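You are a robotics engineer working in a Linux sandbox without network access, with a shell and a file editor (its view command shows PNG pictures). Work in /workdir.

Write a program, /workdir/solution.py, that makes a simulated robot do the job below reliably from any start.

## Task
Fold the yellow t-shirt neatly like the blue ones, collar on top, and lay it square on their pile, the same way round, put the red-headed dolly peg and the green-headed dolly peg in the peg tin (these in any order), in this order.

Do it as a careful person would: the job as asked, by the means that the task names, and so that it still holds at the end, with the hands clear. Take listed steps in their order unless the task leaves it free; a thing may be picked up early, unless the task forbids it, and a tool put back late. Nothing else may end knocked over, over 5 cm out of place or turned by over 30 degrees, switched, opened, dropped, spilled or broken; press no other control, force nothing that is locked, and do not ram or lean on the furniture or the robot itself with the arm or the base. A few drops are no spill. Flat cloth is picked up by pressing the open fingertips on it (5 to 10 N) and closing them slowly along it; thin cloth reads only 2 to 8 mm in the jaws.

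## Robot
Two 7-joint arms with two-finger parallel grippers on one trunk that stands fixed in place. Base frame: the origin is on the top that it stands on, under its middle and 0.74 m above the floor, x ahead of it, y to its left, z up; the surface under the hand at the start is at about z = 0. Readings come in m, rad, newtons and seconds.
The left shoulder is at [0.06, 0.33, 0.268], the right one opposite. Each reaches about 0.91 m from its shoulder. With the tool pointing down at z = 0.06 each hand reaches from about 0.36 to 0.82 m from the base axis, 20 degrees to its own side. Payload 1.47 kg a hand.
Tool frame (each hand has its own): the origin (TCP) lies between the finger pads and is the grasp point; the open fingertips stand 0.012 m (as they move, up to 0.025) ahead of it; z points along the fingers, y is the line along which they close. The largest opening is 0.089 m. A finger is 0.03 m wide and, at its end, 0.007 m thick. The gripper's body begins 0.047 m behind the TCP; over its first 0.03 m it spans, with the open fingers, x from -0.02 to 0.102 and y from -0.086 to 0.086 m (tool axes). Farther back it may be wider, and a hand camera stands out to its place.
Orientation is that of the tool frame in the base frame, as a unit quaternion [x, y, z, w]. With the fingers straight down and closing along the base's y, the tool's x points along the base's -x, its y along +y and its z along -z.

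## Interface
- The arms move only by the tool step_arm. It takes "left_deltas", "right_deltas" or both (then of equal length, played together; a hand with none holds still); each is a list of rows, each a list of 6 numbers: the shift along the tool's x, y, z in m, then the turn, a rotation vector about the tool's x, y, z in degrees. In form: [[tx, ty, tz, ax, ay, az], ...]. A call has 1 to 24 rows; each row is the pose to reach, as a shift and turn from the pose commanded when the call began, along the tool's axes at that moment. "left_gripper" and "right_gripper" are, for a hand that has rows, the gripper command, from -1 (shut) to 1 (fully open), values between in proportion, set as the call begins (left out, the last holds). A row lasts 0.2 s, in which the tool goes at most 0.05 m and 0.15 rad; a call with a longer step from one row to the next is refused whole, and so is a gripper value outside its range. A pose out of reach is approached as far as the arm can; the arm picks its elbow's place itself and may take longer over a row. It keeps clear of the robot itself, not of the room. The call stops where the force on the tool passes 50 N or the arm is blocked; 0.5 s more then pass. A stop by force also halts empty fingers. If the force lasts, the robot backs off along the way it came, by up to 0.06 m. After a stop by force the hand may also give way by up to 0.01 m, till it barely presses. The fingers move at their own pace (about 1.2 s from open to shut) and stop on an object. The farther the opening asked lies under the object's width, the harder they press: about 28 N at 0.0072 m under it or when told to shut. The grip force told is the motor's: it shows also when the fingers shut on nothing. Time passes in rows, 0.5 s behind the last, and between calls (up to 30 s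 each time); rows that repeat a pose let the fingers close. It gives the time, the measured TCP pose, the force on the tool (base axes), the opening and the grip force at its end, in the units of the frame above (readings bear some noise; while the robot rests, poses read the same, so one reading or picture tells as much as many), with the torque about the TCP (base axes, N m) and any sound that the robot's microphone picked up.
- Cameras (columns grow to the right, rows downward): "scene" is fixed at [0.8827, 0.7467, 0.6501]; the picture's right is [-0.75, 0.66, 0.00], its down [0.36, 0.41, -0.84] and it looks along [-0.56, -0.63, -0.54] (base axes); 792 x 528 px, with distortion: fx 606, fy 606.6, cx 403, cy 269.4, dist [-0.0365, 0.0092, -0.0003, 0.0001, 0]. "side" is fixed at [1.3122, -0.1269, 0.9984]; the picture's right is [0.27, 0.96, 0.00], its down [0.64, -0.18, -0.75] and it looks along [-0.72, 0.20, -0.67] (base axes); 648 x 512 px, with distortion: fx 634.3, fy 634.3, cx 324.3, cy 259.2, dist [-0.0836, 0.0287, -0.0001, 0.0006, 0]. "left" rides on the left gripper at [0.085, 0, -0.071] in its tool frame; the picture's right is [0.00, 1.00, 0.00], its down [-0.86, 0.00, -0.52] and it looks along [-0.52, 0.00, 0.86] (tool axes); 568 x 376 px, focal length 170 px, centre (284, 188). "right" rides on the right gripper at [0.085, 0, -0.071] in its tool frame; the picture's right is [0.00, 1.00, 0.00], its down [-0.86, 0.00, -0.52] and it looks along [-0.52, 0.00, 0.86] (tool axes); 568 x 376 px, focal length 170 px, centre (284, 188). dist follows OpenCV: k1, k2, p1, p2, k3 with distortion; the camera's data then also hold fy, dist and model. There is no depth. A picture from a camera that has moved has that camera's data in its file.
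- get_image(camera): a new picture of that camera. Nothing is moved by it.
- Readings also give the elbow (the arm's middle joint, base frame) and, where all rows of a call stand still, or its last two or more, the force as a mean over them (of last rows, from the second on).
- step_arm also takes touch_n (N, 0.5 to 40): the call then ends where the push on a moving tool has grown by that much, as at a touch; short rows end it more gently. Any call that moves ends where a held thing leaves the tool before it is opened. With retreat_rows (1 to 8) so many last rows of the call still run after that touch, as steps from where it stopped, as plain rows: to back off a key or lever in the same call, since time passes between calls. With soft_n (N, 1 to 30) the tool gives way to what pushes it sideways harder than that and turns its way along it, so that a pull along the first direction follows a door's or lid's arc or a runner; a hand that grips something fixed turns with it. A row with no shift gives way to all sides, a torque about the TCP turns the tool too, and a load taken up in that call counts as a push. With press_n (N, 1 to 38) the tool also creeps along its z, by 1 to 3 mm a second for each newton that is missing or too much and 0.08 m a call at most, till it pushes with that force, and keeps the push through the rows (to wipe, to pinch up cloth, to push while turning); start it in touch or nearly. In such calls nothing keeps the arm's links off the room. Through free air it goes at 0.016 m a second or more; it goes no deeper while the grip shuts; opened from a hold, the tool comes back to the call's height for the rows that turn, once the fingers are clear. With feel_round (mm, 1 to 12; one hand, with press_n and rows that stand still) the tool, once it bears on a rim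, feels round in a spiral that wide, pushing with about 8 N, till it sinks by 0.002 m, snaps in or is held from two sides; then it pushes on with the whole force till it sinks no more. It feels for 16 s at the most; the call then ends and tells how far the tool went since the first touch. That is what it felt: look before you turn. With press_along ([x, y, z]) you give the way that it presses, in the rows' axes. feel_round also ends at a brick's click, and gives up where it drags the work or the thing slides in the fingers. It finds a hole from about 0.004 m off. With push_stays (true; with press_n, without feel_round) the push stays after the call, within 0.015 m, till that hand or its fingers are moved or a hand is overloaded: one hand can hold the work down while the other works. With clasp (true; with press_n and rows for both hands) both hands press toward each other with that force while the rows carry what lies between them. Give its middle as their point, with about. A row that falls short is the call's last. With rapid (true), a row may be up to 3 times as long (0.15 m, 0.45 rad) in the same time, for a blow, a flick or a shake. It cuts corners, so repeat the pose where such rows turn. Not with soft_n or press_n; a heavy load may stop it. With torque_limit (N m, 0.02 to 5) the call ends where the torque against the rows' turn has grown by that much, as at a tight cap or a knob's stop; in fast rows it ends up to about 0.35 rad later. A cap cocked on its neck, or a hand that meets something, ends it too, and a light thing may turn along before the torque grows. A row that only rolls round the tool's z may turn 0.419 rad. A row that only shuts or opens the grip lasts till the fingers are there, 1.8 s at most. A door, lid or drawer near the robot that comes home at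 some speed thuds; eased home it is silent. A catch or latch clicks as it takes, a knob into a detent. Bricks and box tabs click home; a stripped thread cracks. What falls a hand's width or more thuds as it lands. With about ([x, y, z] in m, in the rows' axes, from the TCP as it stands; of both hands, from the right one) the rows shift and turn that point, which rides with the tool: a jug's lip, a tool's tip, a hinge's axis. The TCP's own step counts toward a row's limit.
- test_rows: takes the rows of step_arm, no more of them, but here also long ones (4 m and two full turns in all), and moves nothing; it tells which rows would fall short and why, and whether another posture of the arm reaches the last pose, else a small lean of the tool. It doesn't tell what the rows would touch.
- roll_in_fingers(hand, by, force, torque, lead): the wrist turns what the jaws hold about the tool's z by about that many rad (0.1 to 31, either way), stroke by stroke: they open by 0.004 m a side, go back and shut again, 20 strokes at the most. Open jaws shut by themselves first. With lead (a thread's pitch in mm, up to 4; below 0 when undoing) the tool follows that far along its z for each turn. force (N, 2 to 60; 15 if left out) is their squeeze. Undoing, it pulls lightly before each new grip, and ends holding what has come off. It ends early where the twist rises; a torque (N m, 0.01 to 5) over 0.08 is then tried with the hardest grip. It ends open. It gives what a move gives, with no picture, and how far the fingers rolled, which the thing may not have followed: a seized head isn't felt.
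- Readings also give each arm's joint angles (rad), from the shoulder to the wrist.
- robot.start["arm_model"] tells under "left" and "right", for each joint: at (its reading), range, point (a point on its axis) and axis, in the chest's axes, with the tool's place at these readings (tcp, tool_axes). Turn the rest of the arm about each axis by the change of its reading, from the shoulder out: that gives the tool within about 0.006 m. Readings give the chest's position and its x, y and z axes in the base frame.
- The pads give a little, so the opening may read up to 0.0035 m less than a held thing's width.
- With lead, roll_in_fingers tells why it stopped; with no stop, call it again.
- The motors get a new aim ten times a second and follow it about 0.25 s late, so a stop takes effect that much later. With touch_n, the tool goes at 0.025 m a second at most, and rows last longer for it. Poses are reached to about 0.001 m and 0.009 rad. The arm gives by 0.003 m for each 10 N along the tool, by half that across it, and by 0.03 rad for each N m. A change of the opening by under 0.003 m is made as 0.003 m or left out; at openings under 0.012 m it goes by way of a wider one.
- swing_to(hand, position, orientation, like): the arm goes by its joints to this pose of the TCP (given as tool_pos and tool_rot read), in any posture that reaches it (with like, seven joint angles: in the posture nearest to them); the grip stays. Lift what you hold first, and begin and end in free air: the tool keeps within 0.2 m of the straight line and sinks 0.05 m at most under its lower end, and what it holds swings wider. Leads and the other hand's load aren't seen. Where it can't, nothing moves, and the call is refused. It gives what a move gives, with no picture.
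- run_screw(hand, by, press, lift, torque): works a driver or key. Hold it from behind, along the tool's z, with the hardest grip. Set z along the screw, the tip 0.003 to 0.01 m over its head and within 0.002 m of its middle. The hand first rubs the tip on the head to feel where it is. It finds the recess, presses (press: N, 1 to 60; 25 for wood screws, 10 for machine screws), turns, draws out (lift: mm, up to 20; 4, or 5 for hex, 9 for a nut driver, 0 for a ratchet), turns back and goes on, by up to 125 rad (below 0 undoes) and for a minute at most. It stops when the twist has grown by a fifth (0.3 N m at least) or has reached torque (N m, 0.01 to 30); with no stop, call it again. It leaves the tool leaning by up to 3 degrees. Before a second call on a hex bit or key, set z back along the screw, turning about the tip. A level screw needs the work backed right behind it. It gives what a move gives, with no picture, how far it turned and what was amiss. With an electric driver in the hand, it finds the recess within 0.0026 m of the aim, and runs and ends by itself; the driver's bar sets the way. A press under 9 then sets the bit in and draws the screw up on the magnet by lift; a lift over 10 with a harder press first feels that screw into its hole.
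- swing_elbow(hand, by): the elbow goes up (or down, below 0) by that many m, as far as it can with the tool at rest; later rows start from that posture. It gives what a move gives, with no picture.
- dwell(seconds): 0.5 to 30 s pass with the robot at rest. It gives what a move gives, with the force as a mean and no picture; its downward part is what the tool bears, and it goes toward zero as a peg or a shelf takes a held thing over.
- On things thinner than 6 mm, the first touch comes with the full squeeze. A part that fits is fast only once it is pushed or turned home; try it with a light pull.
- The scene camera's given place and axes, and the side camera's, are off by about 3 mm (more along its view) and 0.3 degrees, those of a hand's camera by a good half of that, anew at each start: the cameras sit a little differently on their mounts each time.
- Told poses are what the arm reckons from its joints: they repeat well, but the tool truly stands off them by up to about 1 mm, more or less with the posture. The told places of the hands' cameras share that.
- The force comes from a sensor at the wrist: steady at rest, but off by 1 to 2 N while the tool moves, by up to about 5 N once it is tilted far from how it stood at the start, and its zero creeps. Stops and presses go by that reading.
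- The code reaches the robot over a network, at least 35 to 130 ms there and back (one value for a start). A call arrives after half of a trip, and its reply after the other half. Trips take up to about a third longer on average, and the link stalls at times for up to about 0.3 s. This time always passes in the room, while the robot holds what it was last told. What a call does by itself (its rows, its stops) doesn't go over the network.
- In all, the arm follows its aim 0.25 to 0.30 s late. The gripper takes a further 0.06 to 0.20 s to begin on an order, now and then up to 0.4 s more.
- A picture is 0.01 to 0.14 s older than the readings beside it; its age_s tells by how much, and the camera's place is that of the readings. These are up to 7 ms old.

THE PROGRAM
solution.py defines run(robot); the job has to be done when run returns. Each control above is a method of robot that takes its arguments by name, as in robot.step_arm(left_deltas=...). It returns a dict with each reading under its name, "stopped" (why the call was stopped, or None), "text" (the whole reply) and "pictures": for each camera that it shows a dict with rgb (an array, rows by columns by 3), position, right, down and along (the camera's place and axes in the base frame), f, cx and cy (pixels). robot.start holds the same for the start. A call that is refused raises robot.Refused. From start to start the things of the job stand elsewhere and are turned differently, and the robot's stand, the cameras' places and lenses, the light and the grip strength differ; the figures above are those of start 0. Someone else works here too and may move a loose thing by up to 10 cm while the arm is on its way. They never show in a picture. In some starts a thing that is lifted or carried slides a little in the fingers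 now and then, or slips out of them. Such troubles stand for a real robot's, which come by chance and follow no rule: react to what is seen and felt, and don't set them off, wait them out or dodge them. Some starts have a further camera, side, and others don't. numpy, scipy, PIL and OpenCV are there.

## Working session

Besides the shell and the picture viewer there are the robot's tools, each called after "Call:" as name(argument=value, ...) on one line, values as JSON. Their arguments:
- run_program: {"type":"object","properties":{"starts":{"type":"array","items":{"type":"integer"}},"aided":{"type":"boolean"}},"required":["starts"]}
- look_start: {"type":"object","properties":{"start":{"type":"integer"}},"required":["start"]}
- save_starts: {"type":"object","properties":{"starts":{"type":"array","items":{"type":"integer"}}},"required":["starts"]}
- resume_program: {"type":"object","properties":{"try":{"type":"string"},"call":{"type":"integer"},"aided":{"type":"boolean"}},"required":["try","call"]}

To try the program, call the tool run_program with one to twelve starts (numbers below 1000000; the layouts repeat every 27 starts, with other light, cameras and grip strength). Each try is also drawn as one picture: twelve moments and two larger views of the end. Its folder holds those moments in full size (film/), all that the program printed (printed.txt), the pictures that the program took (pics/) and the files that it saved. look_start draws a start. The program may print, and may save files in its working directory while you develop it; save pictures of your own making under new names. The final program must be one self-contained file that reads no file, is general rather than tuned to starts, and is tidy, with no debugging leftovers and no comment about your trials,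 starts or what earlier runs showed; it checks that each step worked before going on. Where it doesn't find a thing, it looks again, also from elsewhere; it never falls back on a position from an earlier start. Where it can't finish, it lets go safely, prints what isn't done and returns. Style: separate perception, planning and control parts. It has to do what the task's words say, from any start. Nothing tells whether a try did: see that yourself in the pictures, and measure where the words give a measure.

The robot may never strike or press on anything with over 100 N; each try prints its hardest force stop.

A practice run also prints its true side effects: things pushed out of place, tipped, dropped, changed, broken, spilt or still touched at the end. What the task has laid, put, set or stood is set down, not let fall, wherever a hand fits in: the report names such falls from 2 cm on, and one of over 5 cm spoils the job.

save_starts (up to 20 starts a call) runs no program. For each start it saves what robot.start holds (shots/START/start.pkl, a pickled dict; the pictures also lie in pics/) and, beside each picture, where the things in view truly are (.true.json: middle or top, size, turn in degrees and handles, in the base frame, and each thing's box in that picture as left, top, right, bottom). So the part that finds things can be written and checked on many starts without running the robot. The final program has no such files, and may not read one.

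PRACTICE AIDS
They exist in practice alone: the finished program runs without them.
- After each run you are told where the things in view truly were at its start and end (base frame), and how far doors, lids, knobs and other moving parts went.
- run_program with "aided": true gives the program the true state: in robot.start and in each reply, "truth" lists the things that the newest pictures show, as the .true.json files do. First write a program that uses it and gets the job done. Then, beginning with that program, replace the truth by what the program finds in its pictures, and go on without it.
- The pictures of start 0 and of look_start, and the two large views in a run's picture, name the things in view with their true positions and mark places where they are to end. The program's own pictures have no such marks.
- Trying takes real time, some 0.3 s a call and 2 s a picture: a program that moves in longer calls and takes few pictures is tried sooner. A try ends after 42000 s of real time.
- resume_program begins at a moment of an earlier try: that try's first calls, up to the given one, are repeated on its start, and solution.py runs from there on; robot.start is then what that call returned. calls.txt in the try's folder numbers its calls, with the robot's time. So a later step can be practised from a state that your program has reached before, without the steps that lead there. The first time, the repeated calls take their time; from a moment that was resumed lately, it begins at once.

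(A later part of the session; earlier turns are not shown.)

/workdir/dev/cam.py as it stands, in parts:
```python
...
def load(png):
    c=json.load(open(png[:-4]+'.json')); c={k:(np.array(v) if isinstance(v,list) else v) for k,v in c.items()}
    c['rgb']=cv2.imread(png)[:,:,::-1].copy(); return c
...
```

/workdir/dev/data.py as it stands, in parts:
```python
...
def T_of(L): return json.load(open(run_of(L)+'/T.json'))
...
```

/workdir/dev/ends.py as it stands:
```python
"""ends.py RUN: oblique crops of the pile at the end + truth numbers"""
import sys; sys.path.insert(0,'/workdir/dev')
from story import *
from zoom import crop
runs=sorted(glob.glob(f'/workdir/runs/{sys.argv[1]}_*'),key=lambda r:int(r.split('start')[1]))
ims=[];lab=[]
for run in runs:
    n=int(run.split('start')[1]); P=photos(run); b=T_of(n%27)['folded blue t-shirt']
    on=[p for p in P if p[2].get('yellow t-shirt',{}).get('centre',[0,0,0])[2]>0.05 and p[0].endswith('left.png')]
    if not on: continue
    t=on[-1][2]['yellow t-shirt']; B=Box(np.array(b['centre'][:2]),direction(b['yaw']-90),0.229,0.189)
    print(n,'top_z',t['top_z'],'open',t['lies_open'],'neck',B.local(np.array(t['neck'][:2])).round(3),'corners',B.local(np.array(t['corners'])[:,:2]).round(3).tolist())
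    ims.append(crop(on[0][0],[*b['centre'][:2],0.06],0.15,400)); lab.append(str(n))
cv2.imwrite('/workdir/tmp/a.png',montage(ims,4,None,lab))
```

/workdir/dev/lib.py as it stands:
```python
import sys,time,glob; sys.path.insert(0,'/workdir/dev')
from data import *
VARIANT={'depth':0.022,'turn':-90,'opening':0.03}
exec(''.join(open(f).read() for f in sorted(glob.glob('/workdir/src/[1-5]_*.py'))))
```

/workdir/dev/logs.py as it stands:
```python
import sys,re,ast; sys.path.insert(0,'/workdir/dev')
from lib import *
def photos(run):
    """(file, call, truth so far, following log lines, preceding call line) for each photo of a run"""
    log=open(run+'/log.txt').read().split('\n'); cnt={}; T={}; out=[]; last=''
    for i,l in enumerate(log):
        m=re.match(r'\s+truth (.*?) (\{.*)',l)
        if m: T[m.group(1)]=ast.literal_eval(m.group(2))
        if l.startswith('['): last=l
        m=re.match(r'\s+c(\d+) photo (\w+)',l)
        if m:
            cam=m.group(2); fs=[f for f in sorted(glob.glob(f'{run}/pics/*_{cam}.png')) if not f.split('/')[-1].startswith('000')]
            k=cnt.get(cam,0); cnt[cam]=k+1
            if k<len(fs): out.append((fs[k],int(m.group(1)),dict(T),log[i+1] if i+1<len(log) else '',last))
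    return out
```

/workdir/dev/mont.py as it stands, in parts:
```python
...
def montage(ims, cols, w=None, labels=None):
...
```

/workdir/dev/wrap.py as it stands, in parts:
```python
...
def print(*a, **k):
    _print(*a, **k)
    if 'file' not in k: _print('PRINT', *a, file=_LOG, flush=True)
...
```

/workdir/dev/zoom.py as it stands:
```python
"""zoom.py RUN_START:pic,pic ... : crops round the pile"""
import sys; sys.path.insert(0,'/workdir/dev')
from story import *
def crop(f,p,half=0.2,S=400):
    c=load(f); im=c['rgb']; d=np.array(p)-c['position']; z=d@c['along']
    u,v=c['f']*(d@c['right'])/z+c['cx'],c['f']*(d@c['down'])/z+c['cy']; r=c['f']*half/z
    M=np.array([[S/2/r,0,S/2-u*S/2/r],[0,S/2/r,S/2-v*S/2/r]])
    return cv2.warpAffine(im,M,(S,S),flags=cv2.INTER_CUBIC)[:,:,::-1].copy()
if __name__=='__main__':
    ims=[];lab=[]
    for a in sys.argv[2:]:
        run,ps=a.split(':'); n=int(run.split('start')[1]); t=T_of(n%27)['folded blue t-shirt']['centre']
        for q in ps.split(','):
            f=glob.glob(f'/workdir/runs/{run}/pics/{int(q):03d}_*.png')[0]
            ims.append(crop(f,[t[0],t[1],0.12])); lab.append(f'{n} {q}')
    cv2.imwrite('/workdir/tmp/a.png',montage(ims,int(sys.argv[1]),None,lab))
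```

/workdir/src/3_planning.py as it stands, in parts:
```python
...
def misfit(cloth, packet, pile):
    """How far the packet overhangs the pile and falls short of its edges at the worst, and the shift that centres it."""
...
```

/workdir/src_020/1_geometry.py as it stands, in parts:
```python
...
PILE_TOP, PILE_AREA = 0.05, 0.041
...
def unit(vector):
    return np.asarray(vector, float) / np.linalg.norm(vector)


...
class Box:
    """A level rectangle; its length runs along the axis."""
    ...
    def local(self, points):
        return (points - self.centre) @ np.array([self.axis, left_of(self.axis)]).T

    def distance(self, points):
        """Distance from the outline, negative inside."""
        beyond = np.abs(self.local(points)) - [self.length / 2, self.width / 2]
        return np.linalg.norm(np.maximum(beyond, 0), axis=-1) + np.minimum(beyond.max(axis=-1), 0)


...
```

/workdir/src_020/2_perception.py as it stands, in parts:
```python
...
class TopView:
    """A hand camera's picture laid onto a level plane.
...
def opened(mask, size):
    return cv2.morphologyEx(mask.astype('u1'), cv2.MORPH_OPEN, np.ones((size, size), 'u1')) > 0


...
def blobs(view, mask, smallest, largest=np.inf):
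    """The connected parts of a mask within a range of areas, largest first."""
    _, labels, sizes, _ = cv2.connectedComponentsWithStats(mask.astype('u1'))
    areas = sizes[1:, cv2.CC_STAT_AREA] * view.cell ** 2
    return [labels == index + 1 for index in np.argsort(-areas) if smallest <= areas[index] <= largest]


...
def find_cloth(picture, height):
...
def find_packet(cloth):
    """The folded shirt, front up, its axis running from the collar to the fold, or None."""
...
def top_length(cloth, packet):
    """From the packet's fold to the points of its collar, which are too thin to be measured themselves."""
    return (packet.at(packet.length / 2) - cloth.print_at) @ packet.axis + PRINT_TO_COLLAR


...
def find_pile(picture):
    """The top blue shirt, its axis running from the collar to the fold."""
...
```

```bash
cd /workdir && awk '/do_pegs/,0' runs/021_start111/log.txt | sed 's/ r:\[.*\] w[0-9.]* q\[[^]]*\]//' | cut -c1-190 | head -32; echo; grep "carry_to_pile" runs/021_start124/log.txt | cut -c1-220 | tail -5; python3 dev/ends.py 021 | cut -c1-220
```

```text
[4616s t=186.2 c101] do_pegs/look_into_tin/search/look_from l:[0.486 0.203 0.273] F[-0.2 -0.3 -0.2] w88.8 q[-2.2  0.4  2.6] 
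   c102 photo left
       find_tin  (0.441 0.205 a90 L0.125 W0.085) cpu 0.35
       heads_in_tin  {} cpu 0.02
   c103 photo left
       find_peg red (0.351 0.261 a-91 L0.090 W0.016) cpu 0.08
[4628s t=189.1 c104] do_pegs/stow_peg/pick_peg l:[0.351 0.257 0.12 ] F[0.1 0.  0. ] w28.1 q[-2.   0.7  2.2] 
   c105 photo left
       find_peg red (0.349 0.255 a-90 L0.090 W0.016) cpu 0.03
[4635s t=190.4 c106] do_pegs/stow_peg/pick_peg l:[0.348 0.253 0.059] F[-0.4 -0.3  0. ] w28.1 q[-1.9  0.4  2. ] 
[4643s t=192.8 c107] do_pegs/stow_peg/pick_peg l:[0.35  0.251 0.025] F[-0.4  0.4  0.9] w28.1 q[-1.6  0.3  1.8] stopped in row 1 (left hand): the force on the tool changed by as much as was a
[4649s t=194.2 c108] do_pegs/stow_peg/pick_peg l:[0.35  0.252 0.026] F[-0.3 -0.2 -0.1] w0.0 q[-1.7  0.3  1.8] 
[4654s t=195.5 c109] do_pegs/stow_peg/pick_peg/carry_peg l:[0.348 0.251 0.148] F[-0.1 -0.4 -0.3] w0.0 q[-2.   0.7  2.3] 
PRINT A try with the red peg failed: it is not in the jaws
[4662s t=197.9 c110] do_pegs/let_go/release l:[0.348 0.251 0.238] F[-0.1 -0.2 -0.3] w34.8 q[-2.   0.8  2.4] 
[4668s t=199.7 c111] do_pegs/look_into_tin/search/look_from l:[0.482 0.204 0.273] F[-0.5  0.6 -0.4] w88.3 q[-2.3  0.4  2.7] 
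     truth red-headed dolly peg {'centre': [0.272, 0.309, 0.008], 'yaw': -99.0, 'tilt': 90}
   c112 photo left
       find_tin  (0.441 0.205 a90 L0.125 W0.085) cpu 0.39
       heads_in_tin  {} cpu 0.01
   c113 photo left
       find_peg green (0.654 0.163 a178 L0.090 W0.016) cpu 0.08
[4682s t=202.3 c114] do_pegs/stow_peg/pick_peg l:[0.651 0.163 0.121] F[-0.3  0.1  0.2] w28.4 q[-2.5 -0.7  2.6] 
   c115 photo left
       find_peg green (0.648 0.164 a178 L0.090 W0.016) cpu 0.04
[4689s t=204.4 c116] do_pegs/stow_peg/pick_peg l:[0.644 0.164 0.058] F[ 0.2 -0.4  0.1] w28.4 q[-2.4 -0.7  2.6] 
[4697s t=206.4 c117] do_pegs/stow_peg/pick_peg l:[0.645 0.165 0.033] F[0.1 0.3 0.6] w28.4 q[-2.4 -0.8  2.6] stopped in row 1 (left hand): the force on the tool changed by as much as was aske
[4703s t=207.7 c118] do_pegs/stow_peg/pick_peg l:[0.645 0.164 0.034] F[ 0.1 -0.1 -0.1] w15.9 q[-2.4 -0.8  2.6] 
[4709s t=208.9 c119] do_pegs/stow_peg/pick_peg/carry_peg l:[0.646 0.165 0.147] F[ 0.  -0.4 -0.3] w15.9 q[-2.4 -0.6  2.5] 
[4725s t=212.2 c120] do_pegs/stow_peg/carry_peg l:[0.452 0.207 0.148] F[ 0.1 -0.3  0.4] w15.9 q[-2.2  0.1  2.5] 
[4737s t=214.7 c121] do_pegs/stow_peg/tin_has_stayed l:[0.452 0.208 0.1  ] F[-0.2 -0.1  0.2] w15.9 q[-2.1 -0.   2.4] 
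     truth green-headed dolly peg {'centre': [0.452, 0.2, 0.082], 'yaw': 91.0, 'tilt': 0}

[4048s t=131.9 c73] bring_to_pile/carry_to_pile/f/carry_cloth l:[0.435 0.105 0.224] F[ 0.4 -3.3 -0.6] w7.3 q[ 0.2 -0.2  0.3] r:[ 0.459 -0.02   0.225] F[-1.1  2.7 -0.4] w6.4 q[ 1.3  0.1 -0.8] 
[4270s t=136.4 c75] bring_to_pile/carry_to_pile/f/carry_cloth l:[0.448 0.621 0.226] F[ 0.  -3.4  0. ] w7.3 q[-0.3  0.1 -0.4] r:[0.448 0.478 0.21 ] F[ 0.2  3.5 -0.7] w6.4 q[ 1.3  1.3 -0.4] 
[4418s t=139.1 c77] bring_to_pile/carry_to_pile/f/carry_cloth l:[0.366 0.615 0.088] F[ 0.4 -2.7  2.2] w7.3 q[-0.4  0.1 -0.4] r:[0.372 0.475 0.082] F[0.1 3.4 1.2] w6.4 q[ 1.4  1.4 -0.5] 
[4494s t=140.4 c79] bring_to_pile/carry_to_pile/release_edges l:[0.365 0.635 0.087] F[-0.4 -0.1  0. ] w45.1 q[-0.4  0.2 -0.4] r:[0.376 0.454 0.081] F[1.5 0.8 2.2] w45.5 q[ 1.4  1.2 -0.4] 
[4555s t=142.4 c80] bring_to_pile/carry_to_pile/release_edges/release l:[0.364 0.634 0.177] F[-0.2  0.1 -0.2] w45.1 q[-0.4 -0.  -0.5] r:[0.375 0.454 0.17 ] F[0.2 0.  0.2] w45.1 q[ 1.5  1.1 -0.5] 
110 top_z 0.088 open 0.29 neck [-0.1   -0.008] corners [[-0.105, 0.084], [-0.084, -0.102], [0.118, -0.096], [0.104, 0.092]]
111 top_z 0.097 open 0.31 neck [-0.098  0.002] corners [[-0.09, 0.095], [-0.087, -0.097], [0.101, -0.108], [0.109, 0.098]]
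114 top_z 0.089 open 0.28 neck [-0.098  0.003] corners [[-0.093, 0.083], [-0.097, -0.091], [0.107, -0.105], [0.119, 0.082]]
115 top_z 0.089 open 0.28 neck [-0.094 -0.004] corners [[-0.091, 0.086], [-0.09, -0.099], [0.102, -0.114], [0.101, 0.085]]
116 top_z 0.088 open 0.27 neck [-0.095 -0.01 ] corners [[-0.098, 0.076], [-0.09, -0.094], [0.108, -0.099], [0.107, 0.087]]
117 top_z 0.09 open 0.28 neck [-0.093 -0.001] corners [[-0.089, 0.075], [-0.086, -0.098], [0.11, -0.097], [0.104, 0.099]]
121 top_z 0.088 open 0.28 neck [-0.103  0.005] corners [[-0.115, 0.059], [-0.091, -0.091], [0.112, -0.091], [0.113, 0.097]]
122 top_z 0.101 open 0.29 neck [-0.103  0.009] corners [[-0.099, -0.084], [0.1, -0.121], [0.112, 0.045], [-0.112, 0.063]]
124 top_z 0.095 open 0.28 neck [-0.118 -0.009] corners [[-0.118, 0.074], [-0.112, -0.088], [0.085, -0.102], [0.095, 0.086]]
126 top_z 0.09 open 0.29 neck [-0.101  0.007] corners [[-0.091, 0.091], [-0.091, -0.099], [0.111, -0.097], [0.114, 0.091]]
131 top_z 0.088 open 0.28 neck [-0.095  0.003] corners [[-0.096, 0.083], [-0.094, -0.09], [0.114, -0.092], [0.119, 0.087]]
```

```bash
cd /workdir && cp -r src src_021 && cat dev/ed.py && cat > tmp/held.py <<'E'
import sys; sys.path.insert(0,'/workdir/dev')
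from logs import *
def head_mask(view, colour):
    return view.red > 0.8 if colour == 'red' else (view.red < -0.1) & (view.red + view.blue < -0.22)
for run in sorted(glob.glob('runs/01[47]_*')+glob.glob('runs/02[01]_*')):
    try: P=photos(run)
    except Exception as e: continue
    for f,c,T,nxt,last in P:
        if 'tin_has_stayed' not in last: continue
        pic=load(f); 
        tcp=np.array(re.findall(r'l:\[([^\]]*)\]',last)[0].split(),float)
        z=np.array(pic['along'])*0.857+np.array(pic['down'])*-0.515*-1*-1
        X=-0.857*np.array(pic['down'])-0.515*np.array(pic['along']); Z=0.857*np.array(pic['along'])-0.515*np.array(pic['down'])
        tips=tcp+0.025*Z; ax=unit(-X[:2])
        for col in ('red','green'):
            t=T.get(col+'-headed dolly peg')
            if t is None or t['centre'][2]<0.05: continue
            true=(np.array(t['centre'][:2])-tips[:2])@ax
            out=[]
            for dz in (0.008,):
                v=TopView(pic,tips[2]+dz,tips[:2],radius=0.1,cell=0.001); B=Box(tips[:2],ax,0.2,0.024)
                m=opened(head_mask(v,col)&v.seen&(B.distance(v.points)<0),3)
                bl=blobs(v,m,2e-5)
                out.append([(round(b.sum()),*np.round(B.local(v.points[b].mean(0))*1000).astype(int).tolist()) for b in bl])
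            print(run[5:],c,col,'true %.0f dz %.0f tilt %d'%(true*1000,(t['centre'][2]-tips[2])*1000,t['tilt']),out)
E
python3 tmp/held.py
```

```text
def edit(p, pairs):
    p='/workdir/'+p; s=open(p).read()
    for a,b in pairs:
        if isinstance(a,tuple):
            i=s.index(a[0]); j=s.index(a[1],i); s=s[:i]+b+s[j:]
        else:
            assert s.count(a)==1,(a,s.count(a)); s=s.replace(a,b)
    open(p,'w').write(s)
021_start110 94 red true 2 dz 7 tilt 2 [[(254, -33, -2)]]
021_start110 108 green true -10 dz 7 tilt 2 [[(157, 38, -3)]]
021_start111 122 green true -8 dz 7 tilt 0 [[(49, 37, -1)]]
021_start111 136 red true 9 dz 6 tilt 91 [[(296, -30, -1)]]
021_start114 102 red true -6 dz 8 tilt 1 [[(138, 35, -3)]]
021_start114 116 green true -4 dz 7 tilt 0 [[(149, 38, -5)]]
021_start115 103 red true -3 dz 8 tilt 0 [[(181, 39, -1)]]
021_start115 117 green true -6 dz 6 tilt 8 [[(216, 40, 0)]]
021_start116 94 red true -7 dz 7 tilt 0 [[(142, 37, 0)]]
021_start116 108 green true -6 dz 7 tilt 0 [[(163, 40, -1)]]
021_start117 94 red true -8 dz 8 tilt 0 [[(139, 41, 0)]]
021_start117 108 green true -11 dz 7 tilt 0 [[(90, 35, 1)]]
021_start119 81 red true -4 dz 8 tilt 0 [[(170, 40, 1)]]
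021_start119 95 green true -7 dz 8 tilt 0 [[(170, 39, 0)]]
021_start121 95 red true 5 dz 8 tilt 0 [[(261, -34, 1)]]
021_start121 109 green true -7 dz 6 tilt 6 [[(129, 41, 0)]]
021_start122 94 red true 36 dz 8 tilt 0 [[(273, -3, 2)]]
021_start124 94 red true -5 dz 8 tilt 0 [[(117, 38, -1)]]
021_start124 108 green true 4 dz 8 tilt 0 [[(218, -33, 0)]]
021_start126 112 red true 3 dz 7 tilt 0 [[(232, -34, -2)]]
021_start126 126 green true 3 dz 7 tilt 0 [[(200, -34, -1)]]
021_start131 104 red true 8 dz 8 tilt 0 [[(254, -31, 0)]]
021_start131 118 green true 6 dz 8 tilt 0 [[(220, -34, 0)]]
```

```bash
cd /workdir && python3 - <<'E'
import sys; sys.path.insert(0,'/workdir/dev')
from story import *
print({k:v for k,v in T_of(3)['red-headed dolly peg'].items()}); print([ (k,v) for k,v in T_of(3).items() if 'tin' in k]); print(T_of(3)['folded blue t-shirt'])
for run in sorted(glob.glob('runs/02[01]_*')):
    P=photos(run); L=[p for p in P if 'find_cloth' in p[3] and p[2]['yellow t-shirt']['centre'][2]>0.05]
    if not L: continue
    pl=[p for p in P if 'find_pile' in p[3]][-1]; pile=find_pile(load(pl[0]))
    cl=find_cloth(load(L[-1][0]),PILE_TOP+0.012); pk=find_packet(cl)
    pre=[p for p in P if 'find_cloth' in p[3] and p[2]['yellow t-shirt']['centre'][2]<0.05][-1]
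    o,s,sh=misfit(cl,pk,pile); lo,hi=np.percentile(pile.local(cl.points),[0.3,99.7],axis=0)
    print(run[5:],'over %.3f short %.3f'%(o,s),'shift',pile.local(pile.centre+sh).round(3),'lo',lo.round(3),'hi',hi.round(3),'top %.3f W %.3f fill %.2f'%(top_length(cl,pk),pk.width,cl.area/pk.length/pk.width),'topz',pre[2]['yellow t-shirt']['top_z'],L[-1][2]['yellow t-shirt']['top_z'])
E
```

```text
{'name': 'red-headed dolly peg', 'centre': [0.571, 0.291, 0.008], 'size': [0.09, 0.016, 0.016], 'yaw': 6.0, 'tilt': 90, 'foot_top_z': [-0.001, 0.017]}
[('peg tin', {'name': 'peg tin', 'centre': [0.442, 0.205, 0.031], 'size': [0.125, 0.085, 0.045], 'yaw': 90.0, 'tilt': 0, 'foot_top_z': [0.008, 0.053]})]
{'name': 'folded blue t-shirt', 'centre': [0.519, 0.41, 0.039], 'size': [0.189, 0.229, 0.021], 'yaw': 91.0, 'tilt': 0, 'foot_top_z': [0.029, 0.05]}
020_start101 over 0.004 short 0.009 shift [-0.006 -0.001] lo [-0.097 -0.09 ] hi [0.118 0.092] top 0.222 W 0.181 fill 0.97 topz 0.034 0.084
020_start103 over -0.001 short 0.006 shift [-0.003 -0.001] lo [-0.096 -0.088] hi [0.112 0.09 ] top 0.215 W 0.177 fill 0.98 topz 0.037 0.092
020_start105 over 0.012 short 0.008 shift [0.001 0.01 ] lo [-0.101 -0.105] hi [0.112 0.085] top 0.225 W 0.189 fill 0.98 topz 0.043 0.094
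020_start106 over 0.008 short 0.005 shift [-0.001  0.007] lo [-0.098 -0.101] hi [0.112 0.088] top 0.219 W 0.188 fill 0.98 topz 0.032 0.089
020_start81 over 0.016 short 0.018 shift [0.017 0.006] lo [-0.113 -0.1  ] hi [0.096 0.087] top 0.224 W 0.184 fill 1.00 topz 0.037 0.092
020_start86 over 0.003 short 0.004 shift [ 0.003 -0.003] lo [-0.1   -0.088] hi [0.11  0.094] top 0.225 W 0.180 fill 0.99 topz 0.038 0.09
020_start90 over 0.003 short 0.011 shift [-0.002 -0.002] lo [-0.104 -0.083] hi [0.117 0.086] top 0.229 W 0.167 fill 0.96 topz 0.042 0.091
020_start92 over 0.014 short 0.017 shift [-0.015  0.   ] lo [-0.097 -0.098] hi [0.128 0.098] top 0.224 W 0.215 fill 0.98 topz 0.044 0.093
020_start96 over 0.004 short 0.010 shift [-0.007  0.003] lo [-0.098 -0.097] hi [0.117 0.091] top 0.221 W 0.188 fill 0.98 topz 0.033 0.086
020_start98 over 0.004 short 0.010 shift [ 0.001 -0.002] lo [-0.094 -0.093] hi [0.104 0.097] top 0.207 W 0.187 fill 0.96 topz 0.034 0.099
020_start99 over 0.004 short 0.011 shift [0.002 0.003] lo [-0.102 -0.088] hi [0.114 0.082] top 0.230 W 0.165 fill 0.95 topz 0.034 0.086
021_start110 over 0.005 short 0.003 shift [-0.002  0.004] lo [-0.102 -0.099] hi [0.114 0.091] top 0.223 W 0.189 fill 0.98 topz 0.039 0.088
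021_start111 over 0.024 short 0.006 shift [-0.007  0.008] lo [-0.098 -0.12 ] hi [0.124 0.103] top 0.228 W 0.218 fill 0.97 topz 0.033 0.097
021_start114 over 0.011 short 0.003 shift [-0.005  0.007] lo [-0.097 -0.104] hi [0.121 0.09 ] top 0.229 W 0.190 fill 0.99 topz 0.034 0.089
021_start115 over 0.019 short 0.007 shift [0.    0.009] lo [-0.091 -0.112] hi [0.105 0.094] top 0.209 W 0.202 fill 0.97 topz 0.043 0.089
021_start116 over 0.006 short 0.009 shift [-0.002  0.007] lo [-0.095 -0.099] hi [0.11  0.084] top 0.214 W 0.181 fill 1.00 topz 0.033 0.088
021_start117 over 0.008 short 0.005 shift [-0.003  0.003] lo [-0.093 -0.101] hi [0.114 0.094] top 0.222 W 0.194 fill 0.99 topz 0.035 0.09
021_start121 over 0.003 short 0.000 shift [-0.  0.] lo [-0.102 -0.096] hi [0.113 0.096] top 0.224 W 0.191 fill 0.98 topz 0.033 0.088
021_start122 over 0.010 short 0.005 shift [-0.005  0.008] lo [-0.103 -0.104] hi [0.123 0.089] top 0.232 W 0.188 fill 0.96 topz 0.038 0.101
021_start124 over 0.020 short 0.020 shift [0.02  0.008] lo [-0.118 -0.1  ] hi [0.094 0.085] top 0.223 W 0.182 fill 0.99 topz 0.034 0.095
021_start126 over 0.004 short 0.001 shift [-0.001  0.001] lo [-0.102 -0.096] hi [0.115 0.094] top 0.226 W 0.186 fill 0.98 topz 0.036 0.09
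021_start131 over 0.003 short 0.005 shift [-0.004  0.002] lo [-0.095 -0.092] hi [0.117 0.089] top 0.224 W 0.180 fill 0.99 topz 0.033 0.088
```

```bash
cd /workdir && ls runs/021_start126/film runs/021_start126/pics | tr '\n' ' '; python3 - <<'E'
import sys; sys.path.insert(0,'/workdir/dev')
from zoom import *
ims=[];lab=[]
for n in (110,114,116,121,126,131):
    run=f'runs/021_start{n}'; fs=sorted(glob.glob(run+'/film/*.png')); 
    if n==110: print(fs)
E
```

```text
runs/021_start126/film: 00_0s.png 01_22s.png 02_37s.png 03_54s.png 04_67s.png 05_83s.png 06_100s.png 07_124s.png 08_144s.png 09_167s.png 10_196s.png 11_226s.png  runs/021_start126/pics: 000_left.json 000_left.png 000_right.json 000_right.png 000_scene.json 000_scene.png 000_side.json 000_side.png 004_left.json 004_left.png 005_right.json 005_right.png 007_left.json 007_left.png 008_left.json 008_left.png 010_right.json 010_right.png 018_scene.json 018_scene.png 021_right.json 021_right.png 029_scene.json 029_scene.png 032_right.json 032_right.png 039_scene.json 039_scene.png 041_scene.json 041_scene.png 043_scene.json 043_scene.png 046_right.json 046_right.png 053_scene.json 053_scene.png 055_scene.json 055_scene.png 057_scene.json 057_scene.png 060_right.json 060_right.png 067_scene.json 067_scene.png 070_right.json 070_right.png 077_scene.json 077_scene.png 080_right.json 080_right.png 087_scene.json 087_scene.png 090_right.json 090_right.png 100_right.json 100_right.png 102_left.json 102_left.png 110_scene.json 110_scene.png 112_scene.json 112_scene.png 114_scene.json 114_scene.png 118_left.json 118_left.png 120_left.json 120_left.png 121_left.json 121_left.png 124_left.json 124_left.png 132_left.json 132_left.png 136_left.json 136_left.png 137_left.json 137_left.png 140_left.json 140_left.png 148_left.json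 148_left.png 152_left.json 152_left.png ['runs/021_start110/film/00_0s.png', 'runs/021_start110/film/01_23s.png', 'runs/021_start110/film/02_31s.png', 'runs/021_start110/film/03_46s.png', 'runs/021_start110/film/04_59s.png', 'runs/021_start110/film/05_76s.png', 'runs/021_start110/film/06_93s.png', 'runs/021_start110/film/07_109s.png', 'runs/021_start110/film/08_134s.png', 'runs/021_start110/film/09_142s.png', 'runs/021_start110/film/10_168s.png', 'runs/021_start110/film/11_192s.png']
```

```bash
cd /workdir && cat > dev/scenes.py <<'E'
"""scenes.py RUN [starts]: last film frame, cropped round the pile"""
import sys; sys.path.insert(0,'/workdir/dev')
from zoom import *
runs=sorted(glob.glob(f'/workdir/runs/{sys.argv[1]}_*'),key=lambda r:int(r.split('start')[1]))
if sys.argv[2:]: runs=[r for r in runs if r.split('start')[1] in sys.argv[2:]]
ims=[];lab=[]
for run in runs:
    n=int(run.split('start')[1]); t=T_of(n%27)['folded blue t-shirt']['centre']
    c=load(run+'/pics/000_scene.png'); im=cv2.imread(sorted(glob.glob(run+'/film/*.png'))[-1]); k=im.shape[1]/c['rgb'].shape[1]
    d=np.array([t[0],t[1],0.06])-c['position']; z=d@c['along']; S=380
    u,v=k*(c['f']*(d@c['right'])/z+c['cx']),k*(c['f']*(d@c['down'])/z+c['cy']); r=k*c['f']*0.17/z
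    M=np.array([[S/2/r,0,S/2-u*S/2/r],[0,S/2/r,S/2-v*S/2/r]])
    ims.append(cv2.warpAffine(im,M,(S,S),flags=cv2.INTER_CUBIC)); lab.append(str(n))
cv2.imwrite('/workdir/tmp/a.png',montage(ims,4,None,lab))
E
python3 dev/scenes.py 021
```

```text
(no output)
```

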